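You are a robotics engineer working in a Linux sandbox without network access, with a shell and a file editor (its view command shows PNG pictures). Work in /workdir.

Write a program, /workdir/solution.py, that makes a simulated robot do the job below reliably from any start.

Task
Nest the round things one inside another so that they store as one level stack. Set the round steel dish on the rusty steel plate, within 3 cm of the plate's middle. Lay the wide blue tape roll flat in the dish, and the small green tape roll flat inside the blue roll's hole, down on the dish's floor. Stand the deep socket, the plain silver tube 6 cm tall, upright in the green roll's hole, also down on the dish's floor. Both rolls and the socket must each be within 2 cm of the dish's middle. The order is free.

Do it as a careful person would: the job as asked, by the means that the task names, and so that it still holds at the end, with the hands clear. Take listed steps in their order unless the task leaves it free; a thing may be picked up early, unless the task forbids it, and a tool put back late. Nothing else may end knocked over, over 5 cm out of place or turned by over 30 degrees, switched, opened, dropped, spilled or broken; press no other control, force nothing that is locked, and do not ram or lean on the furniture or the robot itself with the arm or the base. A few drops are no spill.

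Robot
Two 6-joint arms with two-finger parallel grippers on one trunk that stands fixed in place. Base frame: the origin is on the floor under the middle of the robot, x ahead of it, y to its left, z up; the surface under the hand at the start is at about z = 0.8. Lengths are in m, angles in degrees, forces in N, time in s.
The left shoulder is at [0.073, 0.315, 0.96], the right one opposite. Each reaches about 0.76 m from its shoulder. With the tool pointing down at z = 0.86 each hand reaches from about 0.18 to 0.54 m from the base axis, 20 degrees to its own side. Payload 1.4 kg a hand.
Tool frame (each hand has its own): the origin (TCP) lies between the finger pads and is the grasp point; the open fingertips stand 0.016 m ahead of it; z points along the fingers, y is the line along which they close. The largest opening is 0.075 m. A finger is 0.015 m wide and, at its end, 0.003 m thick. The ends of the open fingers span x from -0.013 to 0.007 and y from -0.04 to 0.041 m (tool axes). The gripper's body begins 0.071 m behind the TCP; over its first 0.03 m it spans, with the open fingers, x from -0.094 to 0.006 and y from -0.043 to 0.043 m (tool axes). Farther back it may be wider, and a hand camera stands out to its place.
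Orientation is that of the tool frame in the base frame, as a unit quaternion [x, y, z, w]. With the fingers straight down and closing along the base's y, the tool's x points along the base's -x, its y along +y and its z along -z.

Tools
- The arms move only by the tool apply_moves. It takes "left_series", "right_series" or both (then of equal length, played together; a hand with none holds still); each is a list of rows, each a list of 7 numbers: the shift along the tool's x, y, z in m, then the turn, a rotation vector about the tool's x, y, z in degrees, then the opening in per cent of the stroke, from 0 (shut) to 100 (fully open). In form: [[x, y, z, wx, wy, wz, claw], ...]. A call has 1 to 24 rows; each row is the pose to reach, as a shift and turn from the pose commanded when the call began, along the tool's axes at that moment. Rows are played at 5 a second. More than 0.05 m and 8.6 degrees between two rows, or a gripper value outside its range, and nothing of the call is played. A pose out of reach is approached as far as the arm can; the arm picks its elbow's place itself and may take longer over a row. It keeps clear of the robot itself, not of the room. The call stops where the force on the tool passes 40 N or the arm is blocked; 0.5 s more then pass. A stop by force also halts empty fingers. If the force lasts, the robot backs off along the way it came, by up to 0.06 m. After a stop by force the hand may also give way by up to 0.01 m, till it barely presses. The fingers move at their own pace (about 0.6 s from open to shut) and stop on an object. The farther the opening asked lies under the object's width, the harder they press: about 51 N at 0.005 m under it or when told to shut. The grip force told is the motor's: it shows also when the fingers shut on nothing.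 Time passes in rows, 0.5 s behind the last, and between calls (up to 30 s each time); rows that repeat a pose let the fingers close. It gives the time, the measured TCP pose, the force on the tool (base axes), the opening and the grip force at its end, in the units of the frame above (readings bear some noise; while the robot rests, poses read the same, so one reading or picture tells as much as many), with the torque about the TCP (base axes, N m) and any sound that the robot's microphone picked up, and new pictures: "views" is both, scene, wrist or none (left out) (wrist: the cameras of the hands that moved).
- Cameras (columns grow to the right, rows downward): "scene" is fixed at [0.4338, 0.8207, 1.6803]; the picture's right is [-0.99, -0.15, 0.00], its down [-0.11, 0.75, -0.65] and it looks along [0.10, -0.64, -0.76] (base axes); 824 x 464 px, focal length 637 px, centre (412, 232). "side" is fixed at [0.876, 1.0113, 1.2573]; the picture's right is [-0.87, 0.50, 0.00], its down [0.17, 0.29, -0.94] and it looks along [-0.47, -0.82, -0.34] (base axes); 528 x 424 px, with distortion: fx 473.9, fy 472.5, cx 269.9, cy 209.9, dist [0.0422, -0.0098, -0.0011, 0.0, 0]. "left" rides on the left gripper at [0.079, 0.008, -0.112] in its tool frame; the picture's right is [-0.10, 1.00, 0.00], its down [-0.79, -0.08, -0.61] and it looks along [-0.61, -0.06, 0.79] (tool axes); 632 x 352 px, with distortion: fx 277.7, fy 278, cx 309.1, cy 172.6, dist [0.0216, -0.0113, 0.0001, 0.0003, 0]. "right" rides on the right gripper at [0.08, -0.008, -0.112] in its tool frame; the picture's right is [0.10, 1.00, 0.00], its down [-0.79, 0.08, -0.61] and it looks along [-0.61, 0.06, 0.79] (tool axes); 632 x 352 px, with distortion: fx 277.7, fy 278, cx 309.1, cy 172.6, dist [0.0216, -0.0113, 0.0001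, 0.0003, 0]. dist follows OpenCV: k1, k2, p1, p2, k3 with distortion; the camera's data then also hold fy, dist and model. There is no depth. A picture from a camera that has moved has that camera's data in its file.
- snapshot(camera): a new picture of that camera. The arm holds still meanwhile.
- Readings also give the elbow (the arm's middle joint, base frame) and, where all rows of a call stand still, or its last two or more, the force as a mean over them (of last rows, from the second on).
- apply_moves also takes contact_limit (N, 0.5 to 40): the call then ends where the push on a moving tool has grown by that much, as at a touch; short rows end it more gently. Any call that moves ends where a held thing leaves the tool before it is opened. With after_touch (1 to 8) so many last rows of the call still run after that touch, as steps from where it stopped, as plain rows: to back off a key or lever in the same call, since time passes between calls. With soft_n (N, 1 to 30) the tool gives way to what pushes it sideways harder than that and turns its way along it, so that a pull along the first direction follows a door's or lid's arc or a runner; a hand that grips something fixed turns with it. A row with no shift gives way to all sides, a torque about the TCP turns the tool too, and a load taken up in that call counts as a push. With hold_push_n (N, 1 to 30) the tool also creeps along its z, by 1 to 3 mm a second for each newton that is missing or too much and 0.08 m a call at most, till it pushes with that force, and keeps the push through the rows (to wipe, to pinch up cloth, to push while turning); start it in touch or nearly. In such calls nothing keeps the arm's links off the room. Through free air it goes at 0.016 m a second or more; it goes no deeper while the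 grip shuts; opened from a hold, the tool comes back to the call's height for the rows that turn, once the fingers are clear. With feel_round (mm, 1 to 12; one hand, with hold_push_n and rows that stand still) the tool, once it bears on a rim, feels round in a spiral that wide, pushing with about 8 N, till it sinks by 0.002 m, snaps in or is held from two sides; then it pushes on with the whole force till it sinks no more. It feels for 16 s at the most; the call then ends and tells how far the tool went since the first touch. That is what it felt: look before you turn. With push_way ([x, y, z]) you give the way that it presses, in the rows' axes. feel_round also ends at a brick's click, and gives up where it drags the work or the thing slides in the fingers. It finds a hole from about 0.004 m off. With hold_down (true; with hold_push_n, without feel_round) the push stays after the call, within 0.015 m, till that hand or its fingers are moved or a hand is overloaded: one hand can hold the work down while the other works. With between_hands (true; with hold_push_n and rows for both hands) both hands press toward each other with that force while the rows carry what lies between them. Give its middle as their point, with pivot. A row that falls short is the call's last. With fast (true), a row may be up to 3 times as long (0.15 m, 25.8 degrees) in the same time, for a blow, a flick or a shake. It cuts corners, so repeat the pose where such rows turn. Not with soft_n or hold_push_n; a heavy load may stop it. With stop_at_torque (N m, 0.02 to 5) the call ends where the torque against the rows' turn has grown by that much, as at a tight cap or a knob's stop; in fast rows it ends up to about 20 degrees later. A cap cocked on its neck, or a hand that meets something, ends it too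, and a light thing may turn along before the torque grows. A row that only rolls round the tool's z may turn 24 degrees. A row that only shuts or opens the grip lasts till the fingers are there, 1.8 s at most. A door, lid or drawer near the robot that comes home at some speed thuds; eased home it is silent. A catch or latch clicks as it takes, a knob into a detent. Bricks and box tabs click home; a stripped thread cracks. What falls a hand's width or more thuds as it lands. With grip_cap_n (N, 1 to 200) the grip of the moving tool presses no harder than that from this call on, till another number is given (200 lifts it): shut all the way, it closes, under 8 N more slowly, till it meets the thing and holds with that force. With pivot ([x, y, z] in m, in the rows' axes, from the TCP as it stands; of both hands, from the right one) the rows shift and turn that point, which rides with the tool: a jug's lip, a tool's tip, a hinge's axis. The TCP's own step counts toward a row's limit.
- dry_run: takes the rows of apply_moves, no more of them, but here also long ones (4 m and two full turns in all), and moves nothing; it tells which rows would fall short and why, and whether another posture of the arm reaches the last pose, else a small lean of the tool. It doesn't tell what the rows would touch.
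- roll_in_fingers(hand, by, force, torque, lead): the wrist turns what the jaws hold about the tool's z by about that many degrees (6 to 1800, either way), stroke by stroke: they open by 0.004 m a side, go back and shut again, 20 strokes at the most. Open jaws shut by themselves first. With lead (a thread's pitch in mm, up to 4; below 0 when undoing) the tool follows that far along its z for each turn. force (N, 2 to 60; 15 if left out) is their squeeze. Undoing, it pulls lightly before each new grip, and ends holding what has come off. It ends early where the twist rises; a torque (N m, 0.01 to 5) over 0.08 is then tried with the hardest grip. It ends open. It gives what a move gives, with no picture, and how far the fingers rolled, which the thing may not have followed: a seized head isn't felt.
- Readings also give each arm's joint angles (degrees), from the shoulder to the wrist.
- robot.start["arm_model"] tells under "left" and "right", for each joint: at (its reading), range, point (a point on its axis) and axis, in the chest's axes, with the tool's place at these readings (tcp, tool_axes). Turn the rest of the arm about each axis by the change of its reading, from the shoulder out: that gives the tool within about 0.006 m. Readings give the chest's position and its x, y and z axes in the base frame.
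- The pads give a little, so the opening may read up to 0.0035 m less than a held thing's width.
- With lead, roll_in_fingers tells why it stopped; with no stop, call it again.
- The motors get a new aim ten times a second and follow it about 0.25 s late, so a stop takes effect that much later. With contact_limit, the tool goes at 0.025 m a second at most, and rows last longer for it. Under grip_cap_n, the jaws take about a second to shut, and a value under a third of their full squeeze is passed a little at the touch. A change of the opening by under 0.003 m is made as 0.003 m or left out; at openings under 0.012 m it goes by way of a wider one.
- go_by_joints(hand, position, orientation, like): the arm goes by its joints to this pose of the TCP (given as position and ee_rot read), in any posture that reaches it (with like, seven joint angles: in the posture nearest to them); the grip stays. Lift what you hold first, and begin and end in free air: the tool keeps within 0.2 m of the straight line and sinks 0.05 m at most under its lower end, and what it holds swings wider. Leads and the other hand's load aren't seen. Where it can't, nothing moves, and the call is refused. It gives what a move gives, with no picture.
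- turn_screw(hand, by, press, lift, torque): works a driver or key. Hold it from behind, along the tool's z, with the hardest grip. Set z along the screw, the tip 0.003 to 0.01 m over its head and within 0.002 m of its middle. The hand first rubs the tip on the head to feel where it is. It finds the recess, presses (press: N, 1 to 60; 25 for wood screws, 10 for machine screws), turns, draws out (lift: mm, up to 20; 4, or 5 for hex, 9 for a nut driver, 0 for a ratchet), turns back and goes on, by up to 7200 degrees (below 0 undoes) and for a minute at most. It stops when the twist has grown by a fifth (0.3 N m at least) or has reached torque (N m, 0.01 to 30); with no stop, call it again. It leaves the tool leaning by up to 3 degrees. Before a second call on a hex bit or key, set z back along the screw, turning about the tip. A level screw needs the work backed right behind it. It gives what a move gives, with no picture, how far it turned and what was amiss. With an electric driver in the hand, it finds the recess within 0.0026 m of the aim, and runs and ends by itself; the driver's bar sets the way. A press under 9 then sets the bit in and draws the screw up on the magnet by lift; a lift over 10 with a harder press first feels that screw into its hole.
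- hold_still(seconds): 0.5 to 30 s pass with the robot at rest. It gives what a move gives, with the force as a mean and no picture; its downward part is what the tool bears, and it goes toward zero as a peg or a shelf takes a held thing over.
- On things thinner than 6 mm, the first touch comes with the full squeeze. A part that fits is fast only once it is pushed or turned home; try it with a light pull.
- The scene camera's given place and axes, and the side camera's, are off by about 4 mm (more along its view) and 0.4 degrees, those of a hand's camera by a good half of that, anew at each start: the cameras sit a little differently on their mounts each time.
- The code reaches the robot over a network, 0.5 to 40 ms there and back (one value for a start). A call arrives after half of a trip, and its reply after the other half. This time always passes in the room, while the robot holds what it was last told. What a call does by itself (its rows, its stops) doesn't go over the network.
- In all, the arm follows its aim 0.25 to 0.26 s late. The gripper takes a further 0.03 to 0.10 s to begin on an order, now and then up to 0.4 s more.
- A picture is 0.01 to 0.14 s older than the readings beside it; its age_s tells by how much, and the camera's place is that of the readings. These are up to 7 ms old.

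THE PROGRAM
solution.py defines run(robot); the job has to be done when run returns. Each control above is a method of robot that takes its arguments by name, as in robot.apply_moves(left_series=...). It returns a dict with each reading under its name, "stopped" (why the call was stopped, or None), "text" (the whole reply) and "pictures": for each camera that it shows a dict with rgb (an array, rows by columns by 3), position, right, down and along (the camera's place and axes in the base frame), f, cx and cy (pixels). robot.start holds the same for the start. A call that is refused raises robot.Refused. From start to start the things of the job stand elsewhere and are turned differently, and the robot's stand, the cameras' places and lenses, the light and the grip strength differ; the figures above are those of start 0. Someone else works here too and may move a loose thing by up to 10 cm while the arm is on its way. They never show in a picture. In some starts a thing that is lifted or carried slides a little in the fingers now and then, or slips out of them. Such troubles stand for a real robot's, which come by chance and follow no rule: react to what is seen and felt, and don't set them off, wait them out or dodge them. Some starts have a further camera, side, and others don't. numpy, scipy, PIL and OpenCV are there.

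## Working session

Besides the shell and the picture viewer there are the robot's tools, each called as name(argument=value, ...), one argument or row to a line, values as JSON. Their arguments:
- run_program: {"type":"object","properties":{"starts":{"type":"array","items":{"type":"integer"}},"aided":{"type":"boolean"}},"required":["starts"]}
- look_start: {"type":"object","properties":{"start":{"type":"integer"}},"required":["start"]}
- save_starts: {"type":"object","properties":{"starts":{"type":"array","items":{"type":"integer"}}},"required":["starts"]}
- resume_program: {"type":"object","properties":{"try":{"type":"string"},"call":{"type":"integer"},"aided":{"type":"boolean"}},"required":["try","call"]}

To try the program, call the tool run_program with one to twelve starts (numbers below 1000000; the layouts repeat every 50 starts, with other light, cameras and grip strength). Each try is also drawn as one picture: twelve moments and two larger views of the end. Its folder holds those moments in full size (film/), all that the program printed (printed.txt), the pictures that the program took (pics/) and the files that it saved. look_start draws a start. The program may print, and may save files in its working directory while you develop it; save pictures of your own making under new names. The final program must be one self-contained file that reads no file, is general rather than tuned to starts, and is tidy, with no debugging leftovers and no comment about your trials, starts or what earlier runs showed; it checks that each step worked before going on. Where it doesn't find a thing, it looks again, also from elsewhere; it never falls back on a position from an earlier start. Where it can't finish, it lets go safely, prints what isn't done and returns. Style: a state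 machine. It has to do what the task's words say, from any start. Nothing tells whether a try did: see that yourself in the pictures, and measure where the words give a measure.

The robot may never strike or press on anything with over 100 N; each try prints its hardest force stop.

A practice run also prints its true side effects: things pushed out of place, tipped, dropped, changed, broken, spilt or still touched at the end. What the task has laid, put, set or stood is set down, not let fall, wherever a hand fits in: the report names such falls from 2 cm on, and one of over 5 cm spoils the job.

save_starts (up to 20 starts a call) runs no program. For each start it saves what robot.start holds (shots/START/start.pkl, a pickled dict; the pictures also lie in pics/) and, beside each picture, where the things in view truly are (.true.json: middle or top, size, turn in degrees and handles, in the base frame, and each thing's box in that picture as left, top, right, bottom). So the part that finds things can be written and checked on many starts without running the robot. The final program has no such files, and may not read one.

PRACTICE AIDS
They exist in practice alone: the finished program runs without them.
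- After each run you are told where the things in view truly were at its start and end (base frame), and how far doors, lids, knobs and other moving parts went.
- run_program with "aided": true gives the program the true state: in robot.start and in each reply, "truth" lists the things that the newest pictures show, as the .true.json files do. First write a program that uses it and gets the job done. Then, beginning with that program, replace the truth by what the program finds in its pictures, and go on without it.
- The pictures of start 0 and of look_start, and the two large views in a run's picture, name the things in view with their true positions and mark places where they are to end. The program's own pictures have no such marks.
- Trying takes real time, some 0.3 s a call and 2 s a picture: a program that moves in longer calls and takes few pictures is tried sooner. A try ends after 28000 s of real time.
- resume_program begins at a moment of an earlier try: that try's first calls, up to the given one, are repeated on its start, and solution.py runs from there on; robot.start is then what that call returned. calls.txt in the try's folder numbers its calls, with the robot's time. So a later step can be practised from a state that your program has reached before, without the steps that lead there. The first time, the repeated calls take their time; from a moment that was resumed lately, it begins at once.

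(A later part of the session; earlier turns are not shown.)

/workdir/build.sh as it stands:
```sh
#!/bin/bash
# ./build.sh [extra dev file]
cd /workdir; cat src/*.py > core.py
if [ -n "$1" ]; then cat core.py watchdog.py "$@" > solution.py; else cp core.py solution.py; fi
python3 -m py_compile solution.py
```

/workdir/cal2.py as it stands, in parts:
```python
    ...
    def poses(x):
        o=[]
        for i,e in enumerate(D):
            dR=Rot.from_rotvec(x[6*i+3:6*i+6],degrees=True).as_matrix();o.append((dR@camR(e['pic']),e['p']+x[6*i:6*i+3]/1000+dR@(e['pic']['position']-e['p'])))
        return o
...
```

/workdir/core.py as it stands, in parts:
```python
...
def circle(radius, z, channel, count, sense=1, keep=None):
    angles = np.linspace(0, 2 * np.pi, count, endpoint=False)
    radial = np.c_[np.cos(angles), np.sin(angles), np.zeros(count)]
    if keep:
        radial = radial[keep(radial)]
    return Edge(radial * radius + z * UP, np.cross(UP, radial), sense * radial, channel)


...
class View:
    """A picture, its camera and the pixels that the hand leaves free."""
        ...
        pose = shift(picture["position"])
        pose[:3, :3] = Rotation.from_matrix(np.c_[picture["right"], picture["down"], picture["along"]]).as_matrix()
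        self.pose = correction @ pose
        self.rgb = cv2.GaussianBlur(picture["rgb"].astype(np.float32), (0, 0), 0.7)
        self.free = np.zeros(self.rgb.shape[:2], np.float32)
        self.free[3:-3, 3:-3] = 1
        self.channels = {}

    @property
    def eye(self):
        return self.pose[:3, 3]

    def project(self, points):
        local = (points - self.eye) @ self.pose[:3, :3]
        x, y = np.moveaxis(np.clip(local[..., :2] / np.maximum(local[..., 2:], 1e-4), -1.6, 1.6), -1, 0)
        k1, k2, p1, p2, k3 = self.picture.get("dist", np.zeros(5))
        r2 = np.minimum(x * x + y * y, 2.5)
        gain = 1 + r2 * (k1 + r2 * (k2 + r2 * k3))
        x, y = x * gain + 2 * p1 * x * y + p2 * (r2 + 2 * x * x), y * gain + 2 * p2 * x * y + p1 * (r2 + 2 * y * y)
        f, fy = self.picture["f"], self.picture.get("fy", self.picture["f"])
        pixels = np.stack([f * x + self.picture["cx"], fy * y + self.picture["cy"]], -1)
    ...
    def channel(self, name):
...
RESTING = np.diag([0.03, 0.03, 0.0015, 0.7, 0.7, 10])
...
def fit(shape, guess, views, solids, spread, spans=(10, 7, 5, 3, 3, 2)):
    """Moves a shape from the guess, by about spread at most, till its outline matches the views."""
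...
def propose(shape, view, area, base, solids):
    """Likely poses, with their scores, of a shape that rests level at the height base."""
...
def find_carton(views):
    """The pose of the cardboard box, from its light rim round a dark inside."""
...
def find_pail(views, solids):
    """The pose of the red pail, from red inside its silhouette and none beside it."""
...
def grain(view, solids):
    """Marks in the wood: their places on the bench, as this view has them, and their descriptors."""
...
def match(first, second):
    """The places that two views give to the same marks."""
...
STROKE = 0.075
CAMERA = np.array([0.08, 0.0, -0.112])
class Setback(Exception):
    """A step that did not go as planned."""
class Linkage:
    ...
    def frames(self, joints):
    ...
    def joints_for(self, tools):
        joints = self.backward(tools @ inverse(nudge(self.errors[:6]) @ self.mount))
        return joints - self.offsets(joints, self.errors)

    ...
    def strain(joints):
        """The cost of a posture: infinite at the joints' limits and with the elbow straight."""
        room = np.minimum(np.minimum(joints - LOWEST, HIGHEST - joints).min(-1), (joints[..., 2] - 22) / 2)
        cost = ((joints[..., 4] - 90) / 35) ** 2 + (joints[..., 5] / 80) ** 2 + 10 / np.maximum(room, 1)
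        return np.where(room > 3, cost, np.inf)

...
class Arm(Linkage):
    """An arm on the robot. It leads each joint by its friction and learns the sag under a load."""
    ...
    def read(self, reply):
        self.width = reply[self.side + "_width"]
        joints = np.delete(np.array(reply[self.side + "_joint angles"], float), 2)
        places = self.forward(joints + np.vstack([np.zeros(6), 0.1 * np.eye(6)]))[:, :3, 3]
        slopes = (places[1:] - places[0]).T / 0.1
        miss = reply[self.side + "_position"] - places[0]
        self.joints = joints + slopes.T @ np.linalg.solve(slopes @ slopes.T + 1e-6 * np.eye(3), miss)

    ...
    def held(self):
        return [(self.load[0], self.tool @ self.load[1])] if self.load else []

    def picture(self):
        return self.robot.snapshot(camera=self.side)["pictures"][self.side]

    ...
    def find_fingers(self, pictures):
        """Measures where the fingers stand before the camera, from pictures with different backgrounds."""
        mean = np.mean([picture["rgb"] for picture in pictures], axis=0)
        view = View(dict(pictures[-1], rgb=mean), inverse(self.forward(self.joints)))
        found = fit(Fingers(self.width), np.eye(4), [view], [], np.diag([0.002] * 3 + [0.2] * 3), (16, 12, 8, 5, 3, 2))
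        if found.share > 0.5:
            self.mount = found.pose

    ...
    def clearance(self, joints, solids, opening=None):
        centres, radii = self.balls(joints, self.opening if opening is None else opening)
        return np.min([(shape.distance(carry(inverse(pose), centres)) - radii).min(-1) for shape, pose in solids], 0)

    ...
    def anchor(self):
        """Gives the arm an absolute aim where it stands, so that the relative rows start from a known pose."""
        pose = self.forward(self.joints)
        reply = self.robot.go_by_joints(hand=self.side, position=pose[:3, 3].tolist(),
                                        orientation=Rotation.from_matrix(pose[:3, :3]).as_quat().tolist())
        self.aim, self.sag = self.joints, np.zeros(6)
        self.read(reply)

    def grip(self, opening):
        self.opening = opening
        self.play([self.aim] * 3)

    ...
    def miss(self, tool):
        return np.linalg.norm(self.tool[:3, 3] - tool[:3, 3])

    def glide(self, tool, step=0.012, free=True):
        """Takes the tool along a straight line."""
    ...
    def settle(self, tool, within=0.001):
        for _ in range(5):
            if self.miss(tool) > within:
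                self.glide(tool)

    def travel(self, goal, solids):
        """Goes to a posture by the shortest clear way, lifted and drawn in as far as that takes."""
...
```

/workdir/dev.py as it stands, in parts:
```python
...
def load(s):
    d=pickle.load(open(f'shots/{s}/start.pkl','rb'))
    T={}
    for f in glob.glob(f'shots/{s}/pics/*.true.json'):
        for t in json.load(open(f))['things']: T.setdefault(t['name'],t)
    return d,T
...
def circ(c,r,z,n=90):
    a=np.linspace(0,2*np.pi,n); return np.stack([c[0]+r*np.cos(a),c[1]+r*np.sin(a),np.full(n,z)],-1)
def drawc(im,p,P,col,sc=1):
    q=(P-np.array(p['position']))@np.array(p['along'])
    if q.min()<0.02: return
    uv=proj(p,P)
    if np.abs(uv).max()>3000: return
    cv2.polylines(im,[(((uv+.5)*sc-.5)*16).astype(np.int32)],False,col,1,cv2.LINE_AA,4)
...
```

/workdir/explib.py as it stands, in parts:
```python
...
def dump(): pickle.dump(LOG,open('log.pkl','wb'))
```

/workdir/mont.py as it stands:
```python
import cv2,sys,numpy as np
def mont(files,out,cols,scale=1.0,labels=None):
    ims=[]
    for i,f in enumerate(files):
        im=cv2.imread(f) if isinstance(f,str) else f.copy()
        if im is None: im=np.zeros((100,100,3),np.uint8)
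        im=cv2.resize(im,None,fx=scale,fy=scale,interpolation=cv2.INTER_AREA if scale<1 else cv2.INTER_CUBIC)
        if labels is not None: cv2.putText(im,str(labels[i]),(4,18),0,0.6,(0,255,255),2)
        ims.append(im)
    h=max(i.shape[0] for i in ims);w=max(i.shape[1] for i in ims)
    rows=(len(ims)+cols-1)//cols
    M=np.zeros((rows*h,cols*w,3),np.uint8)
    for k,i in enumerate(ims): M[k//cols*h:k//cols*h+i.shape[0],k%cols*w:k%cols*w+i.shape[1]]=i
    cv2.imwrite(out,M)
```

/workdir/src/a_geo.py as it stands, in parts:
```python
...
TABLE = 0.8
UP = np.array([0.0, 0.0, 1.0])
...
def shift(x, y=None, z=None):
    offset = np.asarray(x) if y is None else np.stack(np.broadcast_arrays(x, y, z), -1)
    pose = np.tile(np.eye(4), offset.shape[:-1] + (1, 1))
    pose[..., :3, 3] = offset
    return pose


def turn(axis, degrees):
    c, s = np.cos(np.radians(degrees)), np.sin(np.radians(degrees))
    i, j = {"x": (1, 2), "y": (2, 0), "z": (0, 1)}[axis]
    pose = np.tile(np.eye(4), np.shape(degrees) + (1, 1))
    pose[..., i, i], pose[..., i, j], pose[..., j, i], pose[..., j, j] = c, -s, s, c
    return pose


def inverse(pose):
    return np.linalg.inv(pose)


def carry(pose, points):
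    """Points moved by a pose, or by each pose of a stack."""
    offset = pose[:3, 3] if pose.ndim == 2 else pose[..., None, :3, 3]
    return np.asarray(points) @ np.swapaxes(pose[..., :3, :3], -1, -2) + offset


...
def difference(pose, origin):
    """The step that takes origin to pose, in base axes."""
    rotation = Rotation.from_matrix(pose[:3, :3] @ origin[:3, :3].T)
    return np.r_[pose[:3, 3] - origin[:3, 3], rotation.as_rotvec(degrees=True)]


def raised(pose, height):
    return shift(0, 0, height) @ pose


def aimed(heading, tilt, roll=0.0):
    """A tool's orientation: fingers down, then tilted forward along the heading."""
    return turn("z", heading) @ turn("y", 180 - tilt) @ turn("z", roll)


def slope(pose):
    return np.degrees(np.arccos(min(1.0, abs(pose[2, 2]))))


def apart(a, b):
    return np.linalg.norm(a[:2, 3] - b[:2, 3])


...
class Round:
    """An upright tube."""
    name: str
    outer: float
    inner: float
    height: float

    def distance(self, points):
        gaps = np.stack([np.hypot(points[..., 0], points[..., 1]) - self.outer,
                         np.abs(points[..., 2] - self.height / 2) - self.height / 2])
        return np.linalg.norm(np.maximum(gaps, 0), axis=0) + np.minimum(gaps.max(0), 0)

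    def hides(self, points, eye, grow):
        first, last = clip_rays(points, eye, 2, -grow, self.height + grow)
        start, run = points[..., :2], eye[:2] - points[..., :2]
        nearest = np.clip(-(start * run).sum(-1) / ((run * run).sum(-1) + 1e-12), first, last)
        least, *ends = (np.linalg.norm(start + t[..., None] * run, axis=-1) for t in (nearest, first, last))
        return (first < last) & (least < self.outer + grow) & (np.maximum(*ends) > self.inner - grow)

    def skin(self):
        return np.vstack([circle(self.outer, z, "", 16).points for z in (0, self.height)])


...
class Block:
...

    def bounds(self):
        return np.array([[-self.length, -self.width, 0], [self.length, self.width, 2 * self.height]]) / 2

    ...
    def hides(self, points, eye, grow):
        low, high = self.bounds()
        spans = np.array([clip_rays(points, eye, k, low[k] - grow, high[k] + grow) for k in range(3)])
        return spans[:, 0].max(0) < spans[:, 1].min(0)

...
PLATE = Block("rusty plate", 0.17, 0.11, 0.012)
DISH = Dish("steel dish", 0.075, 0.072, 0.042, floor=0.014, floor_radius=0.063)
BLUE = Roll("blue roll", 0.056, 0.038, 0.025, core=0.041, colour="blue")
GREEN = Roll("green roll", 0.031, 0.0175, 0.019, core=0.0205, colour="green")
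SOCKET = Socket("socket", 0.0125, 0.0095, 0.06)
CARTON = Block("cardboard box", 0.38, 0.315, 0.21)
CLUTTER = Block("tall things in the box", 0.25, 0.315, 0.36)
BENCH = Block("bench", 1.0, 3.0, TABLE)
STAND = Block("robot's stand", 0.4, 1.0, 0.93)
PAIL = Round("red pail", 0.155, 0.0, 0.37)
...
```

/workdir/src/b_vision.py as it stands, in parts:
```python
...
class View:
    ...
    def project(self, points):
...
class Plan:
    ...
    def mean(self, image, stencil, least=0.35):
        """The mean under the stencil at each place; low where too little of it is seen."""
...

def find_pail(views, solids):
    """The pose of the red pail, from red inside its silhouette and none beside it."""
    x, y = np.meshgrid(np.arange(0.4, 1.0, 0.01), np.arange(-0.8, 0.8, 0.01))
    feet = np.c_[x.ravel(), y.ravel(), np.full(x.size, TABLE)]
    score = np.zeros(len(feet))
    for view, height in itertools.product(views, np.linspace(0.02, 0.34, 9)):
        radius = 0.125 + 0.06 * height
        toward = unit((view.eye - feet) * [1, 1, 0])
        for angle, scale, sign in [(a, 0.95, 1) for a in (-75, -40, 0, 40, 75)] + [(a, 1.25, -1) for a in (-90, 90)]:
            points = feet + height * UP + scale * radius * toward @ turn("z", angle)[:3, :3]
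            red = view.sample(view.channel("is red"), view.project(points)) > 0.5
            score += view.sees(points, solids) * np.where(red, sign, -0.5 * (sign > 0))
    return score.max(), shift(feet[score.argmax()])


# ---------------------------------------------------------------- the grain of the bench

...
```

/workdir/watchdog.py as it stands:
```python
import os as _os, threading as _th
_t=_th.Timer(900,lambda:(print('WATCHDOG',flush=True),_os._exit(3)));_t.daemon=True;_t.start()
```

```bash
cd /workdir; cat > src/d_plan.py <<'E'


# ---------------------------------------------------------------- ways to hold things

HOVER = 0.045
PAD = np.array([-0.003, 0.0, 0.007])    # the middle of a finger's pad, in the tool frame


@dataclass
class Grasp:
    tool: np.ndarray    # in the thing's frame
    width: float        # of what the fingers close on
    opening: float      # on the way in
    release: float      # on letting go
    cost: float
    exit: np.ndarray    # from the grasp to the pose above it, in base axes


def pinch(point, tilt, lean=0.0):
    return shift(point) @ turn("x", lean) @ aimed(0, tilt) @ shift(-PAD)


def grasps(shape):
    """The dish and the blue roll are taken by their wall, the others across their width."""
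    tilts = range(5, 51, 5)
    if shape is DISH:
        ways = [(pinch((0, side * 0.07, 0.032), tilt, -side * 16), 0.002, 0.032, 0.02, tilt)
                for tilt in tilts for side in (-1, 1)]
    elif shape is BLUE:
        ways = [(pinch((0, side * 0.047, 0.018), tilt), 0.018, 0.046, 0.023, tilt) for tilt in tilts for side in (-1, 1)]
    elif shape is GREEN:
        ways = [(pinch((0, 0, 0.0135), tilt), 0.062, STROKE, STROKE, tilt) for tilt in tilts]
    else:
        ways = [(pinch((0, 0, 0.041), tilt), 0.025, 0.05, 0.04, tilt) for tilt in range(15, 66, 5)]
    return [Grasp(*way, ((tilt - 10) / 20) ** 2, HOVER * UP) for *way, tilt in ways]


def rim_grasps(socket):
    """Nearly level grasps of the end of the socket that stands out over the box's rim."""
    ways = []
    for tilt in range(58, 87, 4):
        tip = 0.016 * np.cos(np.radians(tilt)) + 0.006 * np.sin(np.radians(tilt))
        tool = shift(0, 0, TABLE + CARTON.height + 0.002 - socket[2, 3] + tip) @ aimed(0, tilt) @ shift(0, 0, -0.007)
        ways.append(Grasp(tool, 0.025, 0.04, 0.04, ((tilt - 66) / 12) ** 2, np.array([-0.02, 0, 0.06])))
    return ways


def cheapest(arm, tools, way, solids, opening, tries=8):
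    """The cost and index of the best of some tool poses that is clear, as is the pose way from it."""
    joints = arm.joints_for(np.stack([tools, shift(way) @ tools], 1))
    costs = arm.strain(joints).max(1)
    order = [k for k in np.argsort(costs)[:tries] if np.isfinite(costs[k])]
    if not order:
        return np.inf, None
    room = arm.clearance(joints[order], solids, opening).min(1)
    costs = np.where(room > 0.001, costs[order] + 0.02 / (np.abs(room) + 0.004), np.inf)
    return costs.min(), order[costs.argmin()]


def best_turn(arm, pose, grasp, way, solids):
    """The cost of the best turn about a thing's axis at which a grasp can be had, and that turn."""
    turns = turn("z", np.arange(0, 360, 5))
    cost, index = cheapest(arm, pose @ turns @ grasp.tool, way, solids, grasp.opening, 14)
    return cost, turns[index or 0]


def viewpoints(point, heading, tilt, distance):
    """Tool poses from which the camera has a point in the part of its picture before the fingers."""
    sight = np.array([-np.sin(np.radians(24)), 0, np.cos(np.radians(24))])
    return shift(point) @ aimed(heading, tilt) @ shift(-CAMERA - np.multiply.outer(distance, sight))
E
cat > src/e_job.py <<'E'


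# ---------------------------------------------------------------- the job

ORDER = (DISH, GREEN, BLUE, SOCKET)
NEST = {DISH: PLATE, GREEN: DISH, BLUE: GREEN, SOCKET: GREEN}
SEAT = {DISH: TABLE + PLATE.height, **dict.fromkeys(ORDER[1:], TABLE + PLATE.height + DISH.floor)}
SHELF = TABLE + 0.164    # what the things in the box stand on
PARKED = np.array([-40, -22, 122, 74, 90, 0.0])
OTHER_HAND = Round("other hand", 0.14, 0.0, 0.4)
ROUNDS = 12              # of planning for each thing


class State(Enum):
    SURVEY = auto()
    CHOOSE = auto()
    PLAN = auto()
    DRAG = auto()
    GRASP = auto()
    PLACE = auto()
    CHECK = auto()
    RECOVER = auto()
    FINISH = auto()
    END = auto()


@dataclass
class Transfer:
    cost: float
    arm: Arm
    grasp: Grasp
    pick: np.ndarray    # the turn about the thing's axis at which it is taken
    put: np.ndarray     # and at which it is set down
    spot: np.ndarray = None    # where it is set down for a new grasp, if not in its nest


class Job:
    def __init__(self, robot):
        self.robot = robot
        self.arms = [Arm(robot, side) for side in ("left", "right")]
        self.arm = self.arms[0]
        self.furniture = {}
        self.edge = 0.2     # the bench's near edge, till it is seen
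        self.poses = {}     # of the things, as last measured
        self.seen_by = {}
        self.nested = []
        self.rounds = dict.fromkeys(ORDER, 0)
        self.thing = self.transfer = None

    def run(self):
        state = State.SURVEY
        while state is not State.END:
            try:
                state = getattr(self, state.name.lower())()
            except (Setback, self.robot.Refused) as trouble:
                print(f"{state.name.lower()}: {trouble}")
                state = State.RECOVER

    # ---- what stands where

    def standing(self, *without):
        things = [entry for entry in {**self.furniture, **self.poses}.items() if entry[0] not in without]
        return things + [entry for arm in self.arms for entry in arm.held() if entry[0] not in without]

    def obstacles(self, arm, *without):
        other, = (candidate for candidate in self.arms if candidate is not arm)
        return [(BENCH, shift(self.edge + BENCH.length / 2, 0, 0)), (STAND, shift(-0.04, 0, 0)),
                (OTHER_HAND, shift(*other.frames(PARKED)[4][:2, 3], 0.9)),
                *self.standing(*without, *(shape for shape, _ in arm.held()))]

    def boxed(self, pose):
        return CARTON.distance(carry(inverse(self.furniture[CARTON]), pose[:3, 3])) < 0

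    def seat(self, shape):
        return shift(*self.poses[NEST[shape]][:2, 3], SEAT[shape])

    def fixed_views(self, fresh=True):
        names = [name for name in ("scene", "side") if name in self.robot.start["pictures"]]
        return [View((self.robot.snapshot(camera=name) if fresh else self.robot.start)["pictures"][name]) for name in names]

    # ---- looking

    def haunts(self, shape):
        """Where a thing may rest: the height, and the middle and half size of the area."""
        yield TABLE, np.array([self.edge + 0.3, 0.05]), np.array([0.33, 0.55])
        if shape is SOCKET:
            yield SHELF, self.furniture[CARTON][:2, 3] - [0.09, 0], np.array([0.1, 0.16])
        support = PLATE if shape is DISH else DISH
        if shape is not PLATE and support in self.poses and (shape is DISH or DISH in self.nested):
            yield SEAT[shape], self.poses[support][:2, 3], np.array([0.07, 0.07])

    def verify(self, shape, guess, views, spread=RESTING):
        found = fit(shape, guess, views, self.standing(shape), spread)
        return found if found.share > 0.7 and found.shown > 0.25 else None

    def search(self, shape, view, near=None, reach=0.15):
        """The best match for a thing in a view, anywhere or near a point."""
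        best, merit = None, 0
        for base, middle, half in self.haunts(shape):
            low, high = middle - half, middle + half
            if near is not None:
                low, high = np.maximum(low, near[:2] - reach), np.minimum(high, near[:2] + reach)
            if (low < high).all():
                area = np.c_[low - shape.reach, high + shape.reach]
                for score, guess in propose(shape, view, area, base, self.standing(shape)):
                    found = self.verify(shape, guess, [view])
                    if found and score * found.share ** 2 > merit:
                        best, merit = found, score * found.share ** 2
        return best

    def sight(self, shape, view, near):
        """Measures a thing in a view of the working hand; tells whether it is there."""
        found = shape in self.poses and self.verify(shape, self.poses[shape], [view])
        found = found or self.search(shape, view, near)
        if found:
            self.poses[shape], self.seen_by[shape] = found.pose, self.arm
        return bool(found)

    def lookouts(self, arm, point):
        """Postures for a look at a point, the best first and each well apart from those before."""
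        swing, tilt, distance = (axis.ravel() for axis in np.meshgrid(
            np.arange(-45, 46, 15), np.arange(0, 71, 10), (0.2, 0.24, 0.3)))
        tools = viewpoints(point, arm.heading(point) + swing, tilt, distance)
        joints = arm.joints_for(tools)
        costs = arm.strain(joints) + (tilt / 25) ** 2 + 12 * distance
        eyes = []
        for k in np.argsort(costs)[:np.isfinite(costs).sum()]:
            eye = carry(tools[k], CAMERA)
            hidden = any(shape.hides(carry(inverse(pose), [point]), carry(inverse(pose), eye), 0.003)[0]
                         for shape, pose in self.furniture.items())
            if not hidden and all(np.linalg.norm(eye - other) > 0.08 for other in eyes) \
                    and arm.clearance(joints[k], self.obstacles(arm), STROKE) > 0.025:
                eyes.append(eye)
                yield joints[k]

    def clues(self, shape):
        """Points to look at for a thing: where it was, where the fixed cameras have it, then all over."""
        top = [0, 0, shape.height]
        if shape in self.poses:
            yield carry(self.poses[shape], top), 2
            del self.poses[shape]
        if not self.arm.load:
            self.park(self.arm)
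        for view in self.fixed_views():
            found = self.search(shape, view)
            if found:
                yield carry(found.pose, top), 2
        if shape is SOCKET:
            for y in (0.1, -0.05):
                yield carry(self.furniture[CARTON], [-0.11, y, CARTON.height + 0.015]), 1
        for x, y in ((0.15, 0.3), (0.42, 0.3), (0.15, 0.1), (0.15, -0.1), (0.15, -0.3), (0.15, 0.5)):
            yield np.array([self.edge + x, y, TABLE + 0.02]), 1

    def locate(self, shape, arm=None):
        """Looks for a thing with a hand's camera till it is found."""
        for point, looks in self.clues(shape):
            self.take_up(arm or self.arms[int(point[1] < -0.08 and point[2] < SHELF)])
            for posture in itertools.islice(self.lookouts(self.arm, point), looks):
                self.go(posture, STROKE)
                if self.sight(shape, self.arm.view(), point):
                    return
        raise Setback(f"the {shape.name} is not to be found")

    # ---- moving

    def go(self, posture, opening=None):
        if opening is not None and not self.arm.load:
            self.arm.opening = opening
        self.arm.travel(posture, self.obstacles(self.arm))

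    def park(self, arm):
        if np.abs(arm.joints - PARKED).max() > 5:
            arm.travel(PARKED, self.obstacles(arm))

    def take_up(self, arm):
        """Makes an arm the working one and has the other out of its way."""
        self.arm = arm
        for other in self.arms:
            if other is not arm:
                self.park(other)

    def calibrate(self, arm):
        """Looks at the bench from several sides and corrects the arm's readings by its grain."""
        self.take_up(arm)
        pictures, postures = [], []
        for x, y, swing, tilt in ((0.15, 0.14, 0, 10), (0.15, 0.06, -40, 0), (0.17, 0.06, -35, 30), (0.18, 0.02, 0, 35),
                                  (0.17, 0, 35, 30), (0.15, 0, 40, 0), (0.15, -0.04, 0, 0), (0.15, -0.14, 0, 15)):
            for back in (0, 0.04, 0.08):
                point = np.array([self.edge + x - back / 2, -arm.sign * (0.2 + y - back), TABLE])
                posture = arm.joints_for(viewpoints(point, arm.heading(point) - arm.sign * swing, tilt, 0.25))
                if np.isfinite(arm.strain(posture)) and arm.clearance(posture, self.obstacles(arm), STROKE) > 0.03:
                    self.go(posture, STROKE)
                    pictures.append(arm.picture())
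                    postures.append(arm.joints)
                    break
        arm.find_fingers(pictures)
        views = [arm.view(*entry) for entry in zip(pictures, postures)]
        grains = [grain(view, self.standing()) for view in views]
        matches = {(i, j): match(grains[i], grains[j]) for i, j in itertools.combinations(range(len(views)), 2)}
        if sum(len(pairs) > 0 for pairs in matches.values()) < 4:
            raise Setback(f"the {arm.side} hand sees too little of the bench")
        marks = arm.calibrate(np.array(postures), np.array([view.eye for view in views]), matches)
        return marks, [arm.view(*entry) for entry in zip(pictures, postures)]

    # ---- the states

    def survey(self):
        views = self.fixed_views(fresh=False)
        score, carton = find_carton(views)
        self.furniture = {CARTON: carton, CLUTTER: carton @ shift((CARTON.length - CLUTTER.length) / 2, 0, 0)}
        self.furniture[PAIL] = find_pail(views, self.standing())
        self.edge = carton[0, 3] - CARTON.length / 2 - 0.3
        for shape in (BLUE, GREEN, DISH, PLATE, SOCKET):
            for view in views:
                found = self.search(shape, view)
                if found:
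                    self.poses[shape] = found.pose
                    break
        for arm in self.arms:
            arm.anchor()
        for arm in reversed(self.arms):
            self.marks, views = self.calibrate(arm)
        return State.CHOOSE

    def choose(self):
        waiting = [shape for shape in ORDER if shape not in self.nested]
        if not waiting:
            return State.FINISH
        self.thing = waiting[0]
        return State.PLAN

    def transfers(self, arm, pose):
        """The grasps that an arm can have on the thing at a pose, each with its cost and turn."""
        solids = self.obstacles(arm, self.thing, *self.nested)
        for grasp in rim_grasps(pose) if self.thing is SOCKET and self.boxed(pose) else grasps(self.thing):
            cost, pick = best_turn(arm, pose, grasp, grasp.exit, solids)
            if np.isfinite(cost):
                yield cost + grasp.cost, grasp, pick

    def direct(self, pose):
        """The best transfer of the thing from a pose into its nest."""
        ways = []
        for arm in self.arms:
            solids = self.obstacles(arm, self.thing, PLATE, *self.nested)
            for cost, grasp, pick in self.transfers(arm, pose):
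                more, put = best_turn(arm, self.seat(self.thing), grasp, HOVER * UP, solids)
                if np.isfinite(more):
                    ways.append(Transfer(cost + more, arm, grasp, pick, put))
        return min(ways, key=lambda way: way.cost, default=None)

    def free_spots(self):
        """Places on the bench that leave room round the thing."""
        x, y = np.meshgrid(self.edge + self.thing.outer + np.arange(0.045, 0.3, 0.03), np.arange(-0.3, 0.46, 0.05))
        spots = np.c_[x.ravel(), y.ravel(), np.full(x.size, TABLE)]
        room = np.min([shape.distance(carry(inverse(pose), spots)) for shape, pose in self.standing(self.thing)], 0)
        return shift(spots[room > self.thing.outer + 0.05])

    def staged(self, pose):
        """The best transfer of the thing to a spot from which it can be put into its nest."""
        ways = []
        for arm in self.arms:
            solids = self.obstacles(arm, self.thing)
            for cost, grasp, pick in sorted(self.transfers(arm, pose), key=lambda way: way[0])[:3]:
                for spot in self.free_spots():
                    more, put = best_turn(arm, spot, grasp, HOVER * UP, solids)
                    risk = 0.1 / (spot[0, 3] - self.edge) + 3 * apart(spot, pose)
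                    ways.append(Transfer(cost + more + risk, arm, grasp, pick, put, spot))
        ways = sorted((way for way in ways if np.isfinite(way.cost)), key=lambda way: way.cost)
        return next((way for way in ways[:40] if self.direct(way.spot)), None)

    def plan(self):
        thing, nest = self.thing, NEST[self.thing]
        self.rounds[thing] += 1
        if self.rounds[thing] > ROUNDS:
            return State.FINISH
        for shape in (nest, thing):
            if shape not in self.seen_by or shape not in self.poses:
                self.locate(shape)
        pose = self.poses[thing]
        self.transfer = None if self.boxed(pose) else self.direct(pose)
        self.transfer = self.transfer or self.staged(pose)
        if self.transfer:
            self.take_up(self.transfer.arm)
            if self.transfer.spot is None and self.seen_by[nest] is not self.arm:
                self.locate(nest, self.arm)
            return State.GRASP
        if thing is SOCKET:
            del self.poses[thing]
            raise Setback("no grasp fits the socket")
        return State.DRAG

    def drag(self):
        """Hooks the shut fingers into the thing and draws it to where it can be grasped."""
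        thing, pose = self.thing, self.poses[self.thing]
        ways = []
        for arm in self.arms:
            heading = arm.heading(pose[:3, 3])
            swing, tilt, roll = (axis.ravel() for axis in np.meshgrid(
                np.arange(-30, 31, 10), np.arange(25, 66, 5), np.arange(-75, 76, 15)))
            hooks = (turn("z", heading + swing) @ shift(0.025 - thing.inner, 0, thing.height - 0.01)
                     @ aimed(0, tilt, roll) @ shift(0.001, 0, -0.016))
            solids = self.obstacles(arm, thing)
            joints = arm.joints_for(shift(pose[:3, 3]) @ hooks)
            clear = np.isfinite(arm.strain(joints))
            clear[clear] = arm.clearance(joints[clear], solids, 0.0) > 0.004
            for k in np.flatnonzero(clear):
                ways.append((arm.strain(joints[k]) + (tilt[k] / 25) ** 2, arm, hooks[k], heading + swing[k]))
        for _, arm, hook, heading in sorted(ways, key=lambda way: way[0])[:30]:
            for length, veer in itertools.product((0.08, 0.12, 0.16, 0.2), (0, -20, 20)):
                pull = carry(turn("z", heading + veer), [-length, 0, 0])
                path = shift(pose[:3, 3] + np.linspace(0, 1, 5)[:, None] * pull)
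                joints = arm.joints_for(np.concatenate([path @ hook, raised(path[[0, -1]], 0.03) @ hook]))
                room = min(shape.distance(carry(inverse(place), path[1:, :3, 3])).min() for shape, place in self.standing(thing))
                if np.isfinite(arm.strain(joints)).all() and room > thing.outer + 0.01 \
                        and arm.clearance(joints, self.obstacles(arm, thing), 0.0).min() > 0.003 \
                        and self.direct(shift(-0.25 * pull) @ path[-1]):
                    return self.pull(arm, hook, pull)
        del self.poses[thing]
        raise Setback(f"the {thing.name} is out of reach")

    def pull(self, arm, hook, way):
        self.take_up(arm)
        pose = self.poses[self.thing]
        self.go(arm.joints_for(raised(shift(pose[:3, 3]) @ hook, 0.03)), 0.0)
        if not self.confirm(pose):
            return State.PLAN
        tool = shift(self.poses[self.thing][:3, 3]) @ hook
        arm.settle(raised(tool, 0.016))
        arm.glide(tool)
        for part in (0.33, 0.67, 1):
            arm.glide(shift(part * way) @ tool)
        arm.glide(shift(0.96 * way + 0.035 * UP) @ tool)
        self.poses[self.thing] = shift(way) @ self.poses[self.thing]
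        self.locate(self.thing, arm)
        return State.PLAN

    def confirm(self, pose):
        """Measures the thing from close by; tells whether it is still about where the plan has it."""
        if not self.sight(self.thing, self.arm.view(), pose[:3, 3]):
            self.locate(self.thing)
            return False
        change = difference(self.poses[self.thing], pose)
        return np.linalg.norm(change[:3]) < 0.015 and np.linalg.norm(change[3:]) < 10

    def grasp(self):
        thing, arm, grasp = self.thing, self.arm, self.transfer.grasp
        hold, pose = self.transfer.pick @ grasp.tool, self.poses[thing]
        self.go(arm.joints_for(shift(grasp.exit) @ pose @ hold), grasp.opening)
        if not self.boxed(pose) and not self.confirm(pose):
            return State.PLAN
        tool = self.poses[thing] @ hold
        arm.settle(shift(0.5 * grasp.exit) @ tool)
        arm.glide(tool)
        arm.settle(tool, 0.0015)
        if arm.miss(tool) > 0.006:
            raise Setback(f"the fingers do not get round the {thing.name}")
        arm.grip(0.0)
        if abs(arm.width - grasp.width) > 0.006:
            raise Setback(f"the fingers closed to {arm.width} m, not on the {thing.name}")
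        arm.load = thing, inverse(hold)
        del self.poses[thing]
        arm.glide(shift(grasp.exit) @ arm.tool)
        arm.settle(shift(grasp.exit) @ tool, 0.005)
        self.inspect(arm.view())
        return State.PLACE

    def inspect(self, view):
        """Measures how the thing lies in the fingers."""
        arm = self.arm
        (thing, pose), = arm.held()
        spread = np.kron(np.eye(2), arm.tool[:3, :3]) * [0.004, 0.002, 0.004, 4, 6, 4]
        found = fit(thing, pose, [view], [], spread)
        if found.share > 0.6:
            arm.load = thing, inverse(arm.tool) @ found.pose

    def place(self):
        thing, arm, spot = self.thing, self.arm, self.transfer.spot

        def tool(height):
            goal = self.seat(thing) if spot is None else spot
            return raised(goal, height) @ self.transfer.put @ inverse(arm.load[1])

        self.go(arm.joints_for(tool(HOVER)))
        for height in (HOVER, 0.026):
            arm.settle(tool(height), 0.002)
            view = arm.view()
            self.inspect(view)
            if spot is None:
                found = self.verify(NEST[thing], self.poses[NEST[thing]], [view])
                if found:
                    self.poses[NEST[thing]] = found.pose
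        arm.settle(tool(0.024))
        arm.glide(tool(0.006), 0.006)
        arm.settle(tool(0.005), 0.002)
        arm.glide(tool(-0.001), 0.004, free=False)
        if arm.tool[2, 3] > tool(0.008)[2, 3]:
            raise Setback(f"the {thing.name} does not go down")
        self.let_go(self.transfer.grasp.release)
        return State.CHECK

    def let_go(self, opening):
        arm = self.arm
        (thing, pose), = arm.held()
        arm.grip(opening)
        arm.load, self.poses[thing] = None, pose
        arm.sag = np.zeros(6)
        arm.glide(raised(arm.tool, HOVER), 0.008)

    def check(self):
        thing = self.thing
        self.locate(thing, self.arm)
        pose = self.poses[thing]
        if self.transfer.spot is None and apart(pose, self.seat(thing)) < 0.015 and slope(pose) < 5 \
                and abs(pose[2, 3] - SEAT[thing]) < 0.006:
            self.nested.append(thing)
        return State.CHOOSE

    def recover(self):
        return State.END

    def finish(self):
        for arm in self.arms:
            self.park(arm)
        return State.END


def run(robot):
    Job(robot).run()
E
python3 - <<'E'
s=open('/workdir/src/a_geo.py').read()
s=s.replace('''    height: float

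    def distance(self, points):
        gaps = np.stack''','''    height: float

    @property
    def reach(self):
        return self.outer + 0.02

    def distance(self, points):
        gaps = np.stack''')
s=s.replace('''    def bounds(self):''','''    @property
    def reach(self):
        return np.hypot(self.length, self.width) / 2

    def bounds(self):''')
open('/workdir/src/a_geo.py','w').write(s)
E
./build.sh
cat > t6.py <<'E'
from dev import *
import core as C,time
np.set_printoptions(precision=3,suppress=True,linewidth=170)
ims=[]
for s in (0,9,11,28,31,22):
    d,T=load(s);V=C.View(d['pictures']['scene']);r,g,b=np.moveaxis(V.rgb,-1,0);t=r+g+b+40
    im=np.ascontiguousarray(d['pictures']['scene']['rgb'][...,::-1]);c=np.array(T['red pail']['centre'])
    for rr,z in((.125,.8),(.145,1.16)): drawc(im,d['pictures']['scene'],circ(c,rr,z),(0,255,255))
    ims+=[im,cv2.cvtColor((V.channel('is red')*255).astype(np.uint8),cv2.COLOR_GRAY2BGR)]
mont(ims,'v/a.png',4,.5)
E
python3 t6.py
```

```text
(no output)
```

View /workdir/v/a.png

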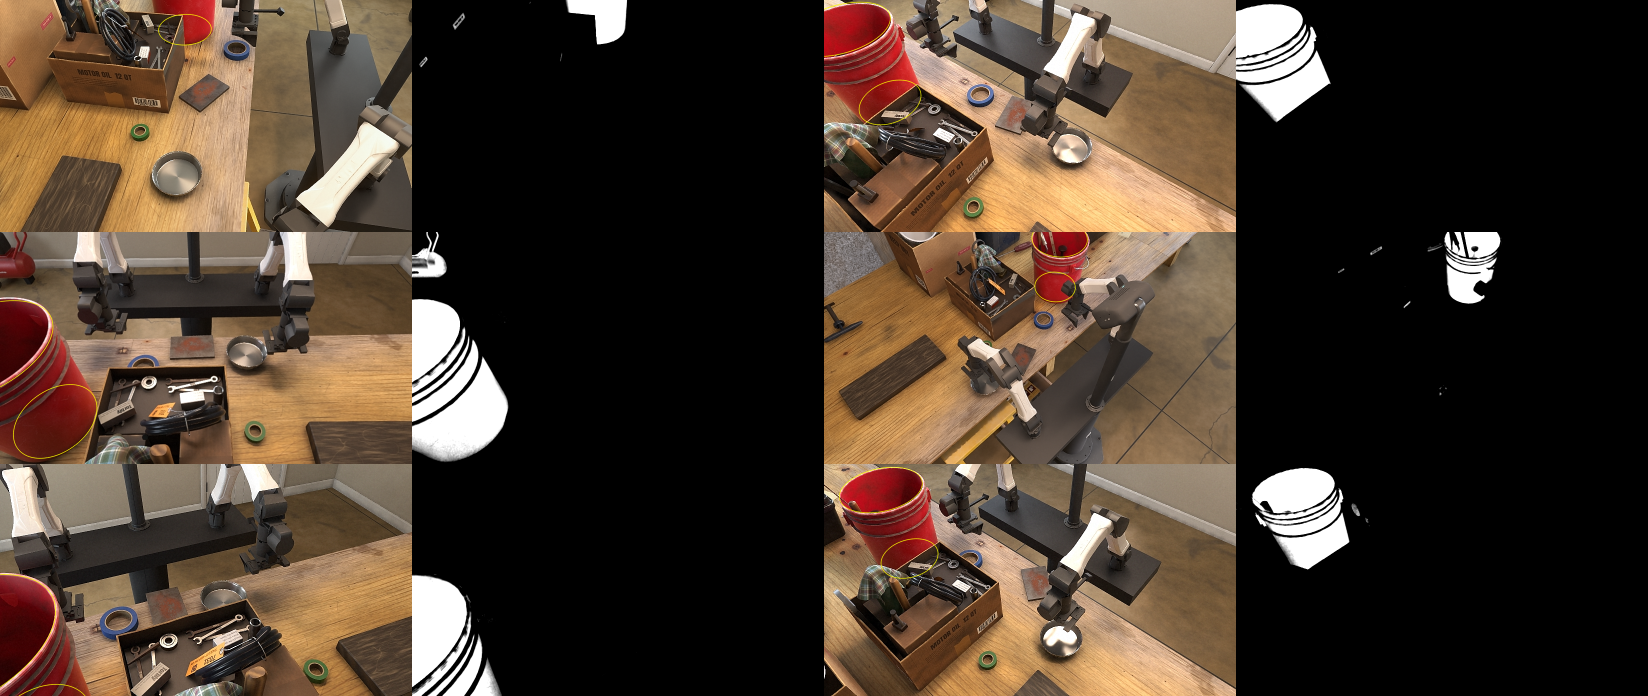

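```bash
cd /workdir; python3 - <<'E'
s=open('src/b_vision.py').read()
a=s.index('def find_pail');b=s.index('# ---------------------------------------------------------------- the grain')
s=s[:a]+'''def find_pail(views, carton):
    """The pose of the red pail: where its silhouette covers the most red and the least else."""
    def silhouette(view, points):
        mask = np.zeros(view.free[::4, ::4].shape, np.uint8)
        return cv2.fillConvexPoly(mask, cv2.convexHull((view.project(points) / 4).round().astype(np.int32)), 1) > 0

    def overlap(foot):
        return sum(gain[silhouette(view, skin + foot)].sum() for view, gain in zip(views, gains))

    skin = np.vstack([circle(0.125, 0, "", 16).points, circle(0.147, 0.36, "", 16).points])
    corners = carry(carton, list(itertools.product(*CARTON.bounds().T)))
    gains = [np.where(view.channel("is red")[::4, ::4] > 0.5, 1, -0.5 * ~silhouette(view, corners)) for view in views]
    foot = np.array([0.7, 0, TABLE])
    for step, rows, columns in ((0.04, 8, 20), (0.008, 5, 5)):
        foot = max((foot + step * np.array([i, j, 0]) for i in range(-rows, rows + 1)
                    for j in range(-columns, columns + 1)), key=overlap)
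    return shift(foot)


'''+s[b:]
open('src/b_vision.py','w').write(s)
s=open('src/e_job.py').read()
s=s.replace("find_pail(views, self.standing())","find_pail(views, carton)")
open('src/e_job.py','w').write(s)
E
./build.sh; cat > t1.py <<'E'
from dev import *
import core as C,time
np.set_printoptions(precision=3,suppress=True,linewidth=170)
E=[]
for s in range(40):
    d,T=load(s);so=np.array(T['deep socket']['centre']);t=time.time()
    V=[C.View(d['pictures'][c]) for c in('scene','side')];o=[]
    for vs in (V[:1],V):
        v,P=C.find_carton(vs);Q=C.find_pail(vs,P);o+=[*((P[:2,3]-so[:2]-[.103,-.13])*1000),*((Q[:2,3]-so[:2]-[-.044,-.515])*1000)]
    E.append(o)
E=np.array(E);print(E.mean(0),E.std(0),np.abs(E).max(0),np.abs(E).argmax(0),time.time()-t)
E
timeout 500 python3 t1.py
cat > devhooks.py <<'E'

# ======== dev hooks
import time as _time, pickle as _pk, traceback as _tb
np.set_printoptions(precision=1,suppress=True,linewidth=200)
_T0=_time.time();_S={'t':0,'n':0,'pic':0,'truth':{}};_FITS=[]
_NAMES={'steel plate':PLATE,'steel parts dish':DISH,'masking tape':BLUE,'insulating tape':GREEN,'deep socket':SOCKET}
def _p(*a): print(f"[{_S['n']} t{_S['t']:.0f} r{_time.time()-_T0:.0f}]",*a,flush=True)
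def _truth(d):
    for t in d.get('truth') or []:
        if t['name'] in _NAMES: _S['truth'][_NAMES[t['name']]]=t
class _Robot:
    def __init__(s,r): s.r=r;s.start=r.start;s.Refused=r.Refused;_truth(r.start)
    def __getattr__(s,k):
        def call(**kw):
            d=getattr(s.r,k)(**kw);_S['n']+=1;_S['t']=d.get('t',_S['t']);_truth(d)
            for p in (d.get('pictures') or {}).values(): p['id']=_S['n']
            if d.get('stopped'): _p('STOP',d['text'][:400])
            return d
        return call
def _wrap(cls,name,after=None,before=None):
    f=getattr(cls,name)
    def g(s,*a,**k):
        if before: before(s,*a,**k)
        r=f(s,*a,**k)
        if after: after(s,r,*a,**k)
        return r
    setattr(cls,name,g)
for _st in State:
    if _st is not State.END: _wrap(Job,_st.name.lower(),before=lambda s,n=_st.name:_p('==',n,s.thing.name if s.thing else ''))
def _tilt(T): return round(float(np.degrees(np.arccos(np.clip(-T[2,2],-1,1)))))
def _plan(s,r):
    t=s.transfer
    if t: _p('plan',t.arm.side,'cost %.1f'%t.cost,'tilt',_tilt(t.grasp.tool),'spot',None if t.spot is None else t.spot[:2,3]*1000,'q',t.arm.joints_for(s.poses[s.thing]@t.pick@t.grasp.tool))
_wrap(Job,'plan',_plan)
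_wrap(Job,'calibrate',lambda s,r,arm:_p('cal',arm.side,'marks',len(r[0]),'views',len(r[1]),'err',arm.errors*np.r_[[1000]*3,[1]*10],'mount',difference(arm.mount,np.eye(4))[:3]*1000,'edge %.0f marks'%(s.edge*1000),np.percentile(r[0][:,0],[0,.5,2])*1000))
def _gl(s,r,tool,*a,**k):
    if VERBOSE: _p('  glide',s.side,tool[:3,3]*1000,'err',difference(s.tool,tool)*np.r_[[1000]*3,[1]*3],'sag',s.sag)
_wrap(Arm,'glide',_gl)
_wrap(Arm,'settle',lambda s,r,tool,*a:_p('  settled',tool[:3,3]*1000,'err',difference(s.tool,tool)*np.r_[[1000]*3,[1]*3]))
_wrap(Arm,'grip',lambda s,r,o:_p('  grip',o,'width',s.width))
_wrap(Arm,'travel',lambda s,r,g,*a:_p('  travel',s.side,s.tool[:3,3]*1000,'tilt',_tilt(s.tool),'dq',s.joints-g))
_fit=fit
def fit(shape,guess,views,solids,spread,*a):
    r=_fit(shape,guess,views,solids,spread,*a)
    if isinstance(shape,Fingers): return r
    c=carry(r.pose,[0,0,shape.height/2]);t=_S['truth'].get(shape);pid=[v.picture.get('id',0) for v in views]
    _p('    fit',shape.name,pid,'at',r.pose[:3,3]*1000,'slope %.1f share %.2f shown %.2f'%(slope(r.pose),r.share,r.shown),'moved',(r.pose[:3,3]-guess[:3,3])*1000,*(('TRUE err',(c-t['centre'])*1000,t['tilt']) if t else ()))
    _FITS.append(dict(name=shape.name,guess=guess,spread=spread,pose=r.pose,share=r.share,shown=r.shown,truth=t,solids=[(s.name,p) for s,p in solids],
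        views=[dict(id=v.picture.get('id',0),pose=v.pose,free=np.packbits(v.free>0),cam={k:x for k,x in v.picture.items() if k!='rgb'}) for v in views]))
    for v in views: _PICS.setdefault((v.picture.get('id',0),v.picture['rgb'].shape),v.picture['rgb'])
    return r
_PICS={};VERBOSE=True
_run=run
def run(robot):
    try: _run(_Robot(robot))
    except Exception: _p(_tb.format_exc())
    _pk.dump((_FITS,{k:cv2.imencode('.png',v)[1] for k,v in _PICS.items()}),open('fits.pkl','wb'))
E
./build.sh devhooks.py
```

```text
[-0.55   0.1   -0.5   -9.85   0.95   0.025 -7.1   -4.65 ] [ 6.614  5.171 26.547 42.521  5.856  5.35  15.524 50.883] [ 15.  14. 106. 200.  18.  14.  54. 224.] [13 33 36 12 20 33 36 12] 2.155320167541504
```

```bash
cd /workdir; cat > t6.py <<'E'
from dev import *
import core as C,time
ims=[]
for s in range(40):
    d,T=load(s);so=np.array(T['deep socket']['centre']);V=[C.View(d['pictures'][c]) for c in('scene','side')]
    P=C.shift(so[0]+.103,so[1]-.13,.8);e=[((C.find_pail(v,P)[:2,3]-so[:2]-[-.044,-.515])*1000).round() for v in(V[:1],V)]
    if np.abs(e).max()>25:
        print(s,e)
        for v in V:
            im=np.ascontiguousarray(v.picture['rgb'][...,::-1]);c=np.array(T['red pail']['centre']);im[v.channel('is red')>.5]=(255,0,255)
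            for rr,z in((.125,.8),(.145,1.16)): drawc(im,v.picture,circ(c,rr,z),(0,255,255))
            ims.append(im)
mont(ims[:16],'v/a.png',4,.5)
E
python3 t6.py
```

```text
8 [array([ -70., -104.]), array([-46., -72.])]
12 [array([  70., -200.]), array([  38., -224.])]
14 [array([-6., -6.]), array([-14.,  74.])]
20 [array([-12.,  -6.]), array([-12., 138.])]
21 [array([18.,  2.]), array([-22., 122.])]
31 [array([2., 0.]), array([-30.,  -8.])]
35 [array([-10., -40.]), array([ -2., -24.])]
36 [array([106., 108.]), array([-54., -36.])]
37 [array([-68., -94.]), array([-36., -54.])]
```

View /workdir/v/a.png

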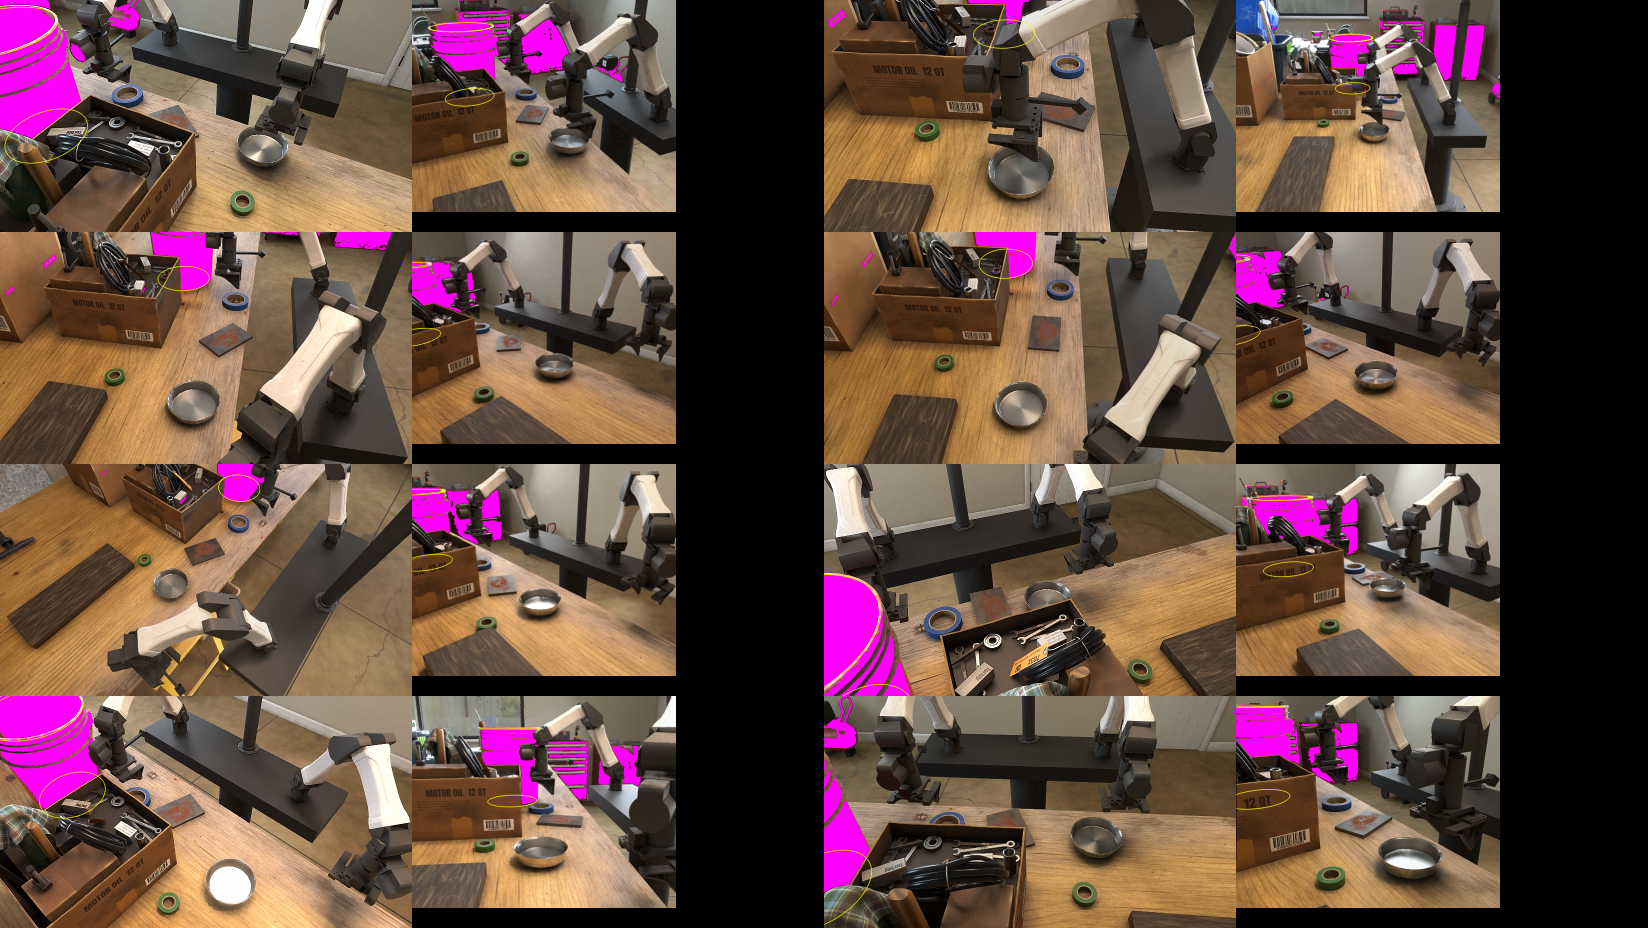

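```bash
cd /workdir; python3 - <<'E'
s=open('src/b_vision.py').read()
s=s.replace('''    gains = [np.where(view.channel("is red")[::4, ::4] > 0.5, 1, -0.5 * ~silhouette(view, corners)) for view in views]
''','''    gains = [np.where(view.channel("is red")[::4, ::4] > 0.5, 1, -0.5 * ~silhouette(view, corners)) * view.free[::4, ::4]
             for view in views]
''')
s=s.replace("((0.04, 8, 20), (0.008, 5, 5))","((0.03, 10, 24), (0.008, 4, 4))")
open('src/b_vision.py','w').write(s)
s=open('src/e_job.py').read()
s=s.replace("find_pail(views, carton)",'''find_pail([views[0], *(arm.view(self.robot.start["pictures"][arm.side], arm.joints)
                                                      for arm in self.arms)], carton)''')
open('src/e_job.py','w').write(s)
E
./build.sh devhooks.py; cat > t6.py <<'E'
from dev import *
import core as C,time
E=[]
for s in range(40):
    d,T=load(s);so=np.array(T['deep socket']['centre']);t=time.time()
    class R: start=d
    a=C.Arm(R,'right');V=[C.View(d['pictures']['scene']),a.view(d['pictures']['right'],a.joints)]
    P=C.shift(so[0]+.103,so[1]-.13,.8);e=((C.find_pail(V,P)[:2,3]-so[:2]-[-.044,-.515])*1000).round();E.append(e)
print(np.array(E).T,time.time()-t)
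E
python3 t6.py
```

```text
[[  -2.   40.   -0.   26.   34.  -42.   -6.   -0.   26.    8.  -10.   -0.
    66.    8.   26.   -0.    6.    6.   18.    6.    2.   40.   36.  -14.
    -2.    6.   26.   -0.   -8.   -0.   -6.   26.   -8.   26.   -0.  -10.
   154.   -0.    2.   -6.]
 [  -8.   22.   -8.   32.   28. -100.  -10.    6.   24.   20.  -66.   -8.
    26.   -2.   60.    6.    0.    8.   72.  -12.   28.    8.   74.    6.
    -8.   -6.   42.   48.    2.    0.   36.    2.   14.  120.   -2.  -36.
   148.  -16.    0.   10.]] 0.14480352401733398
```

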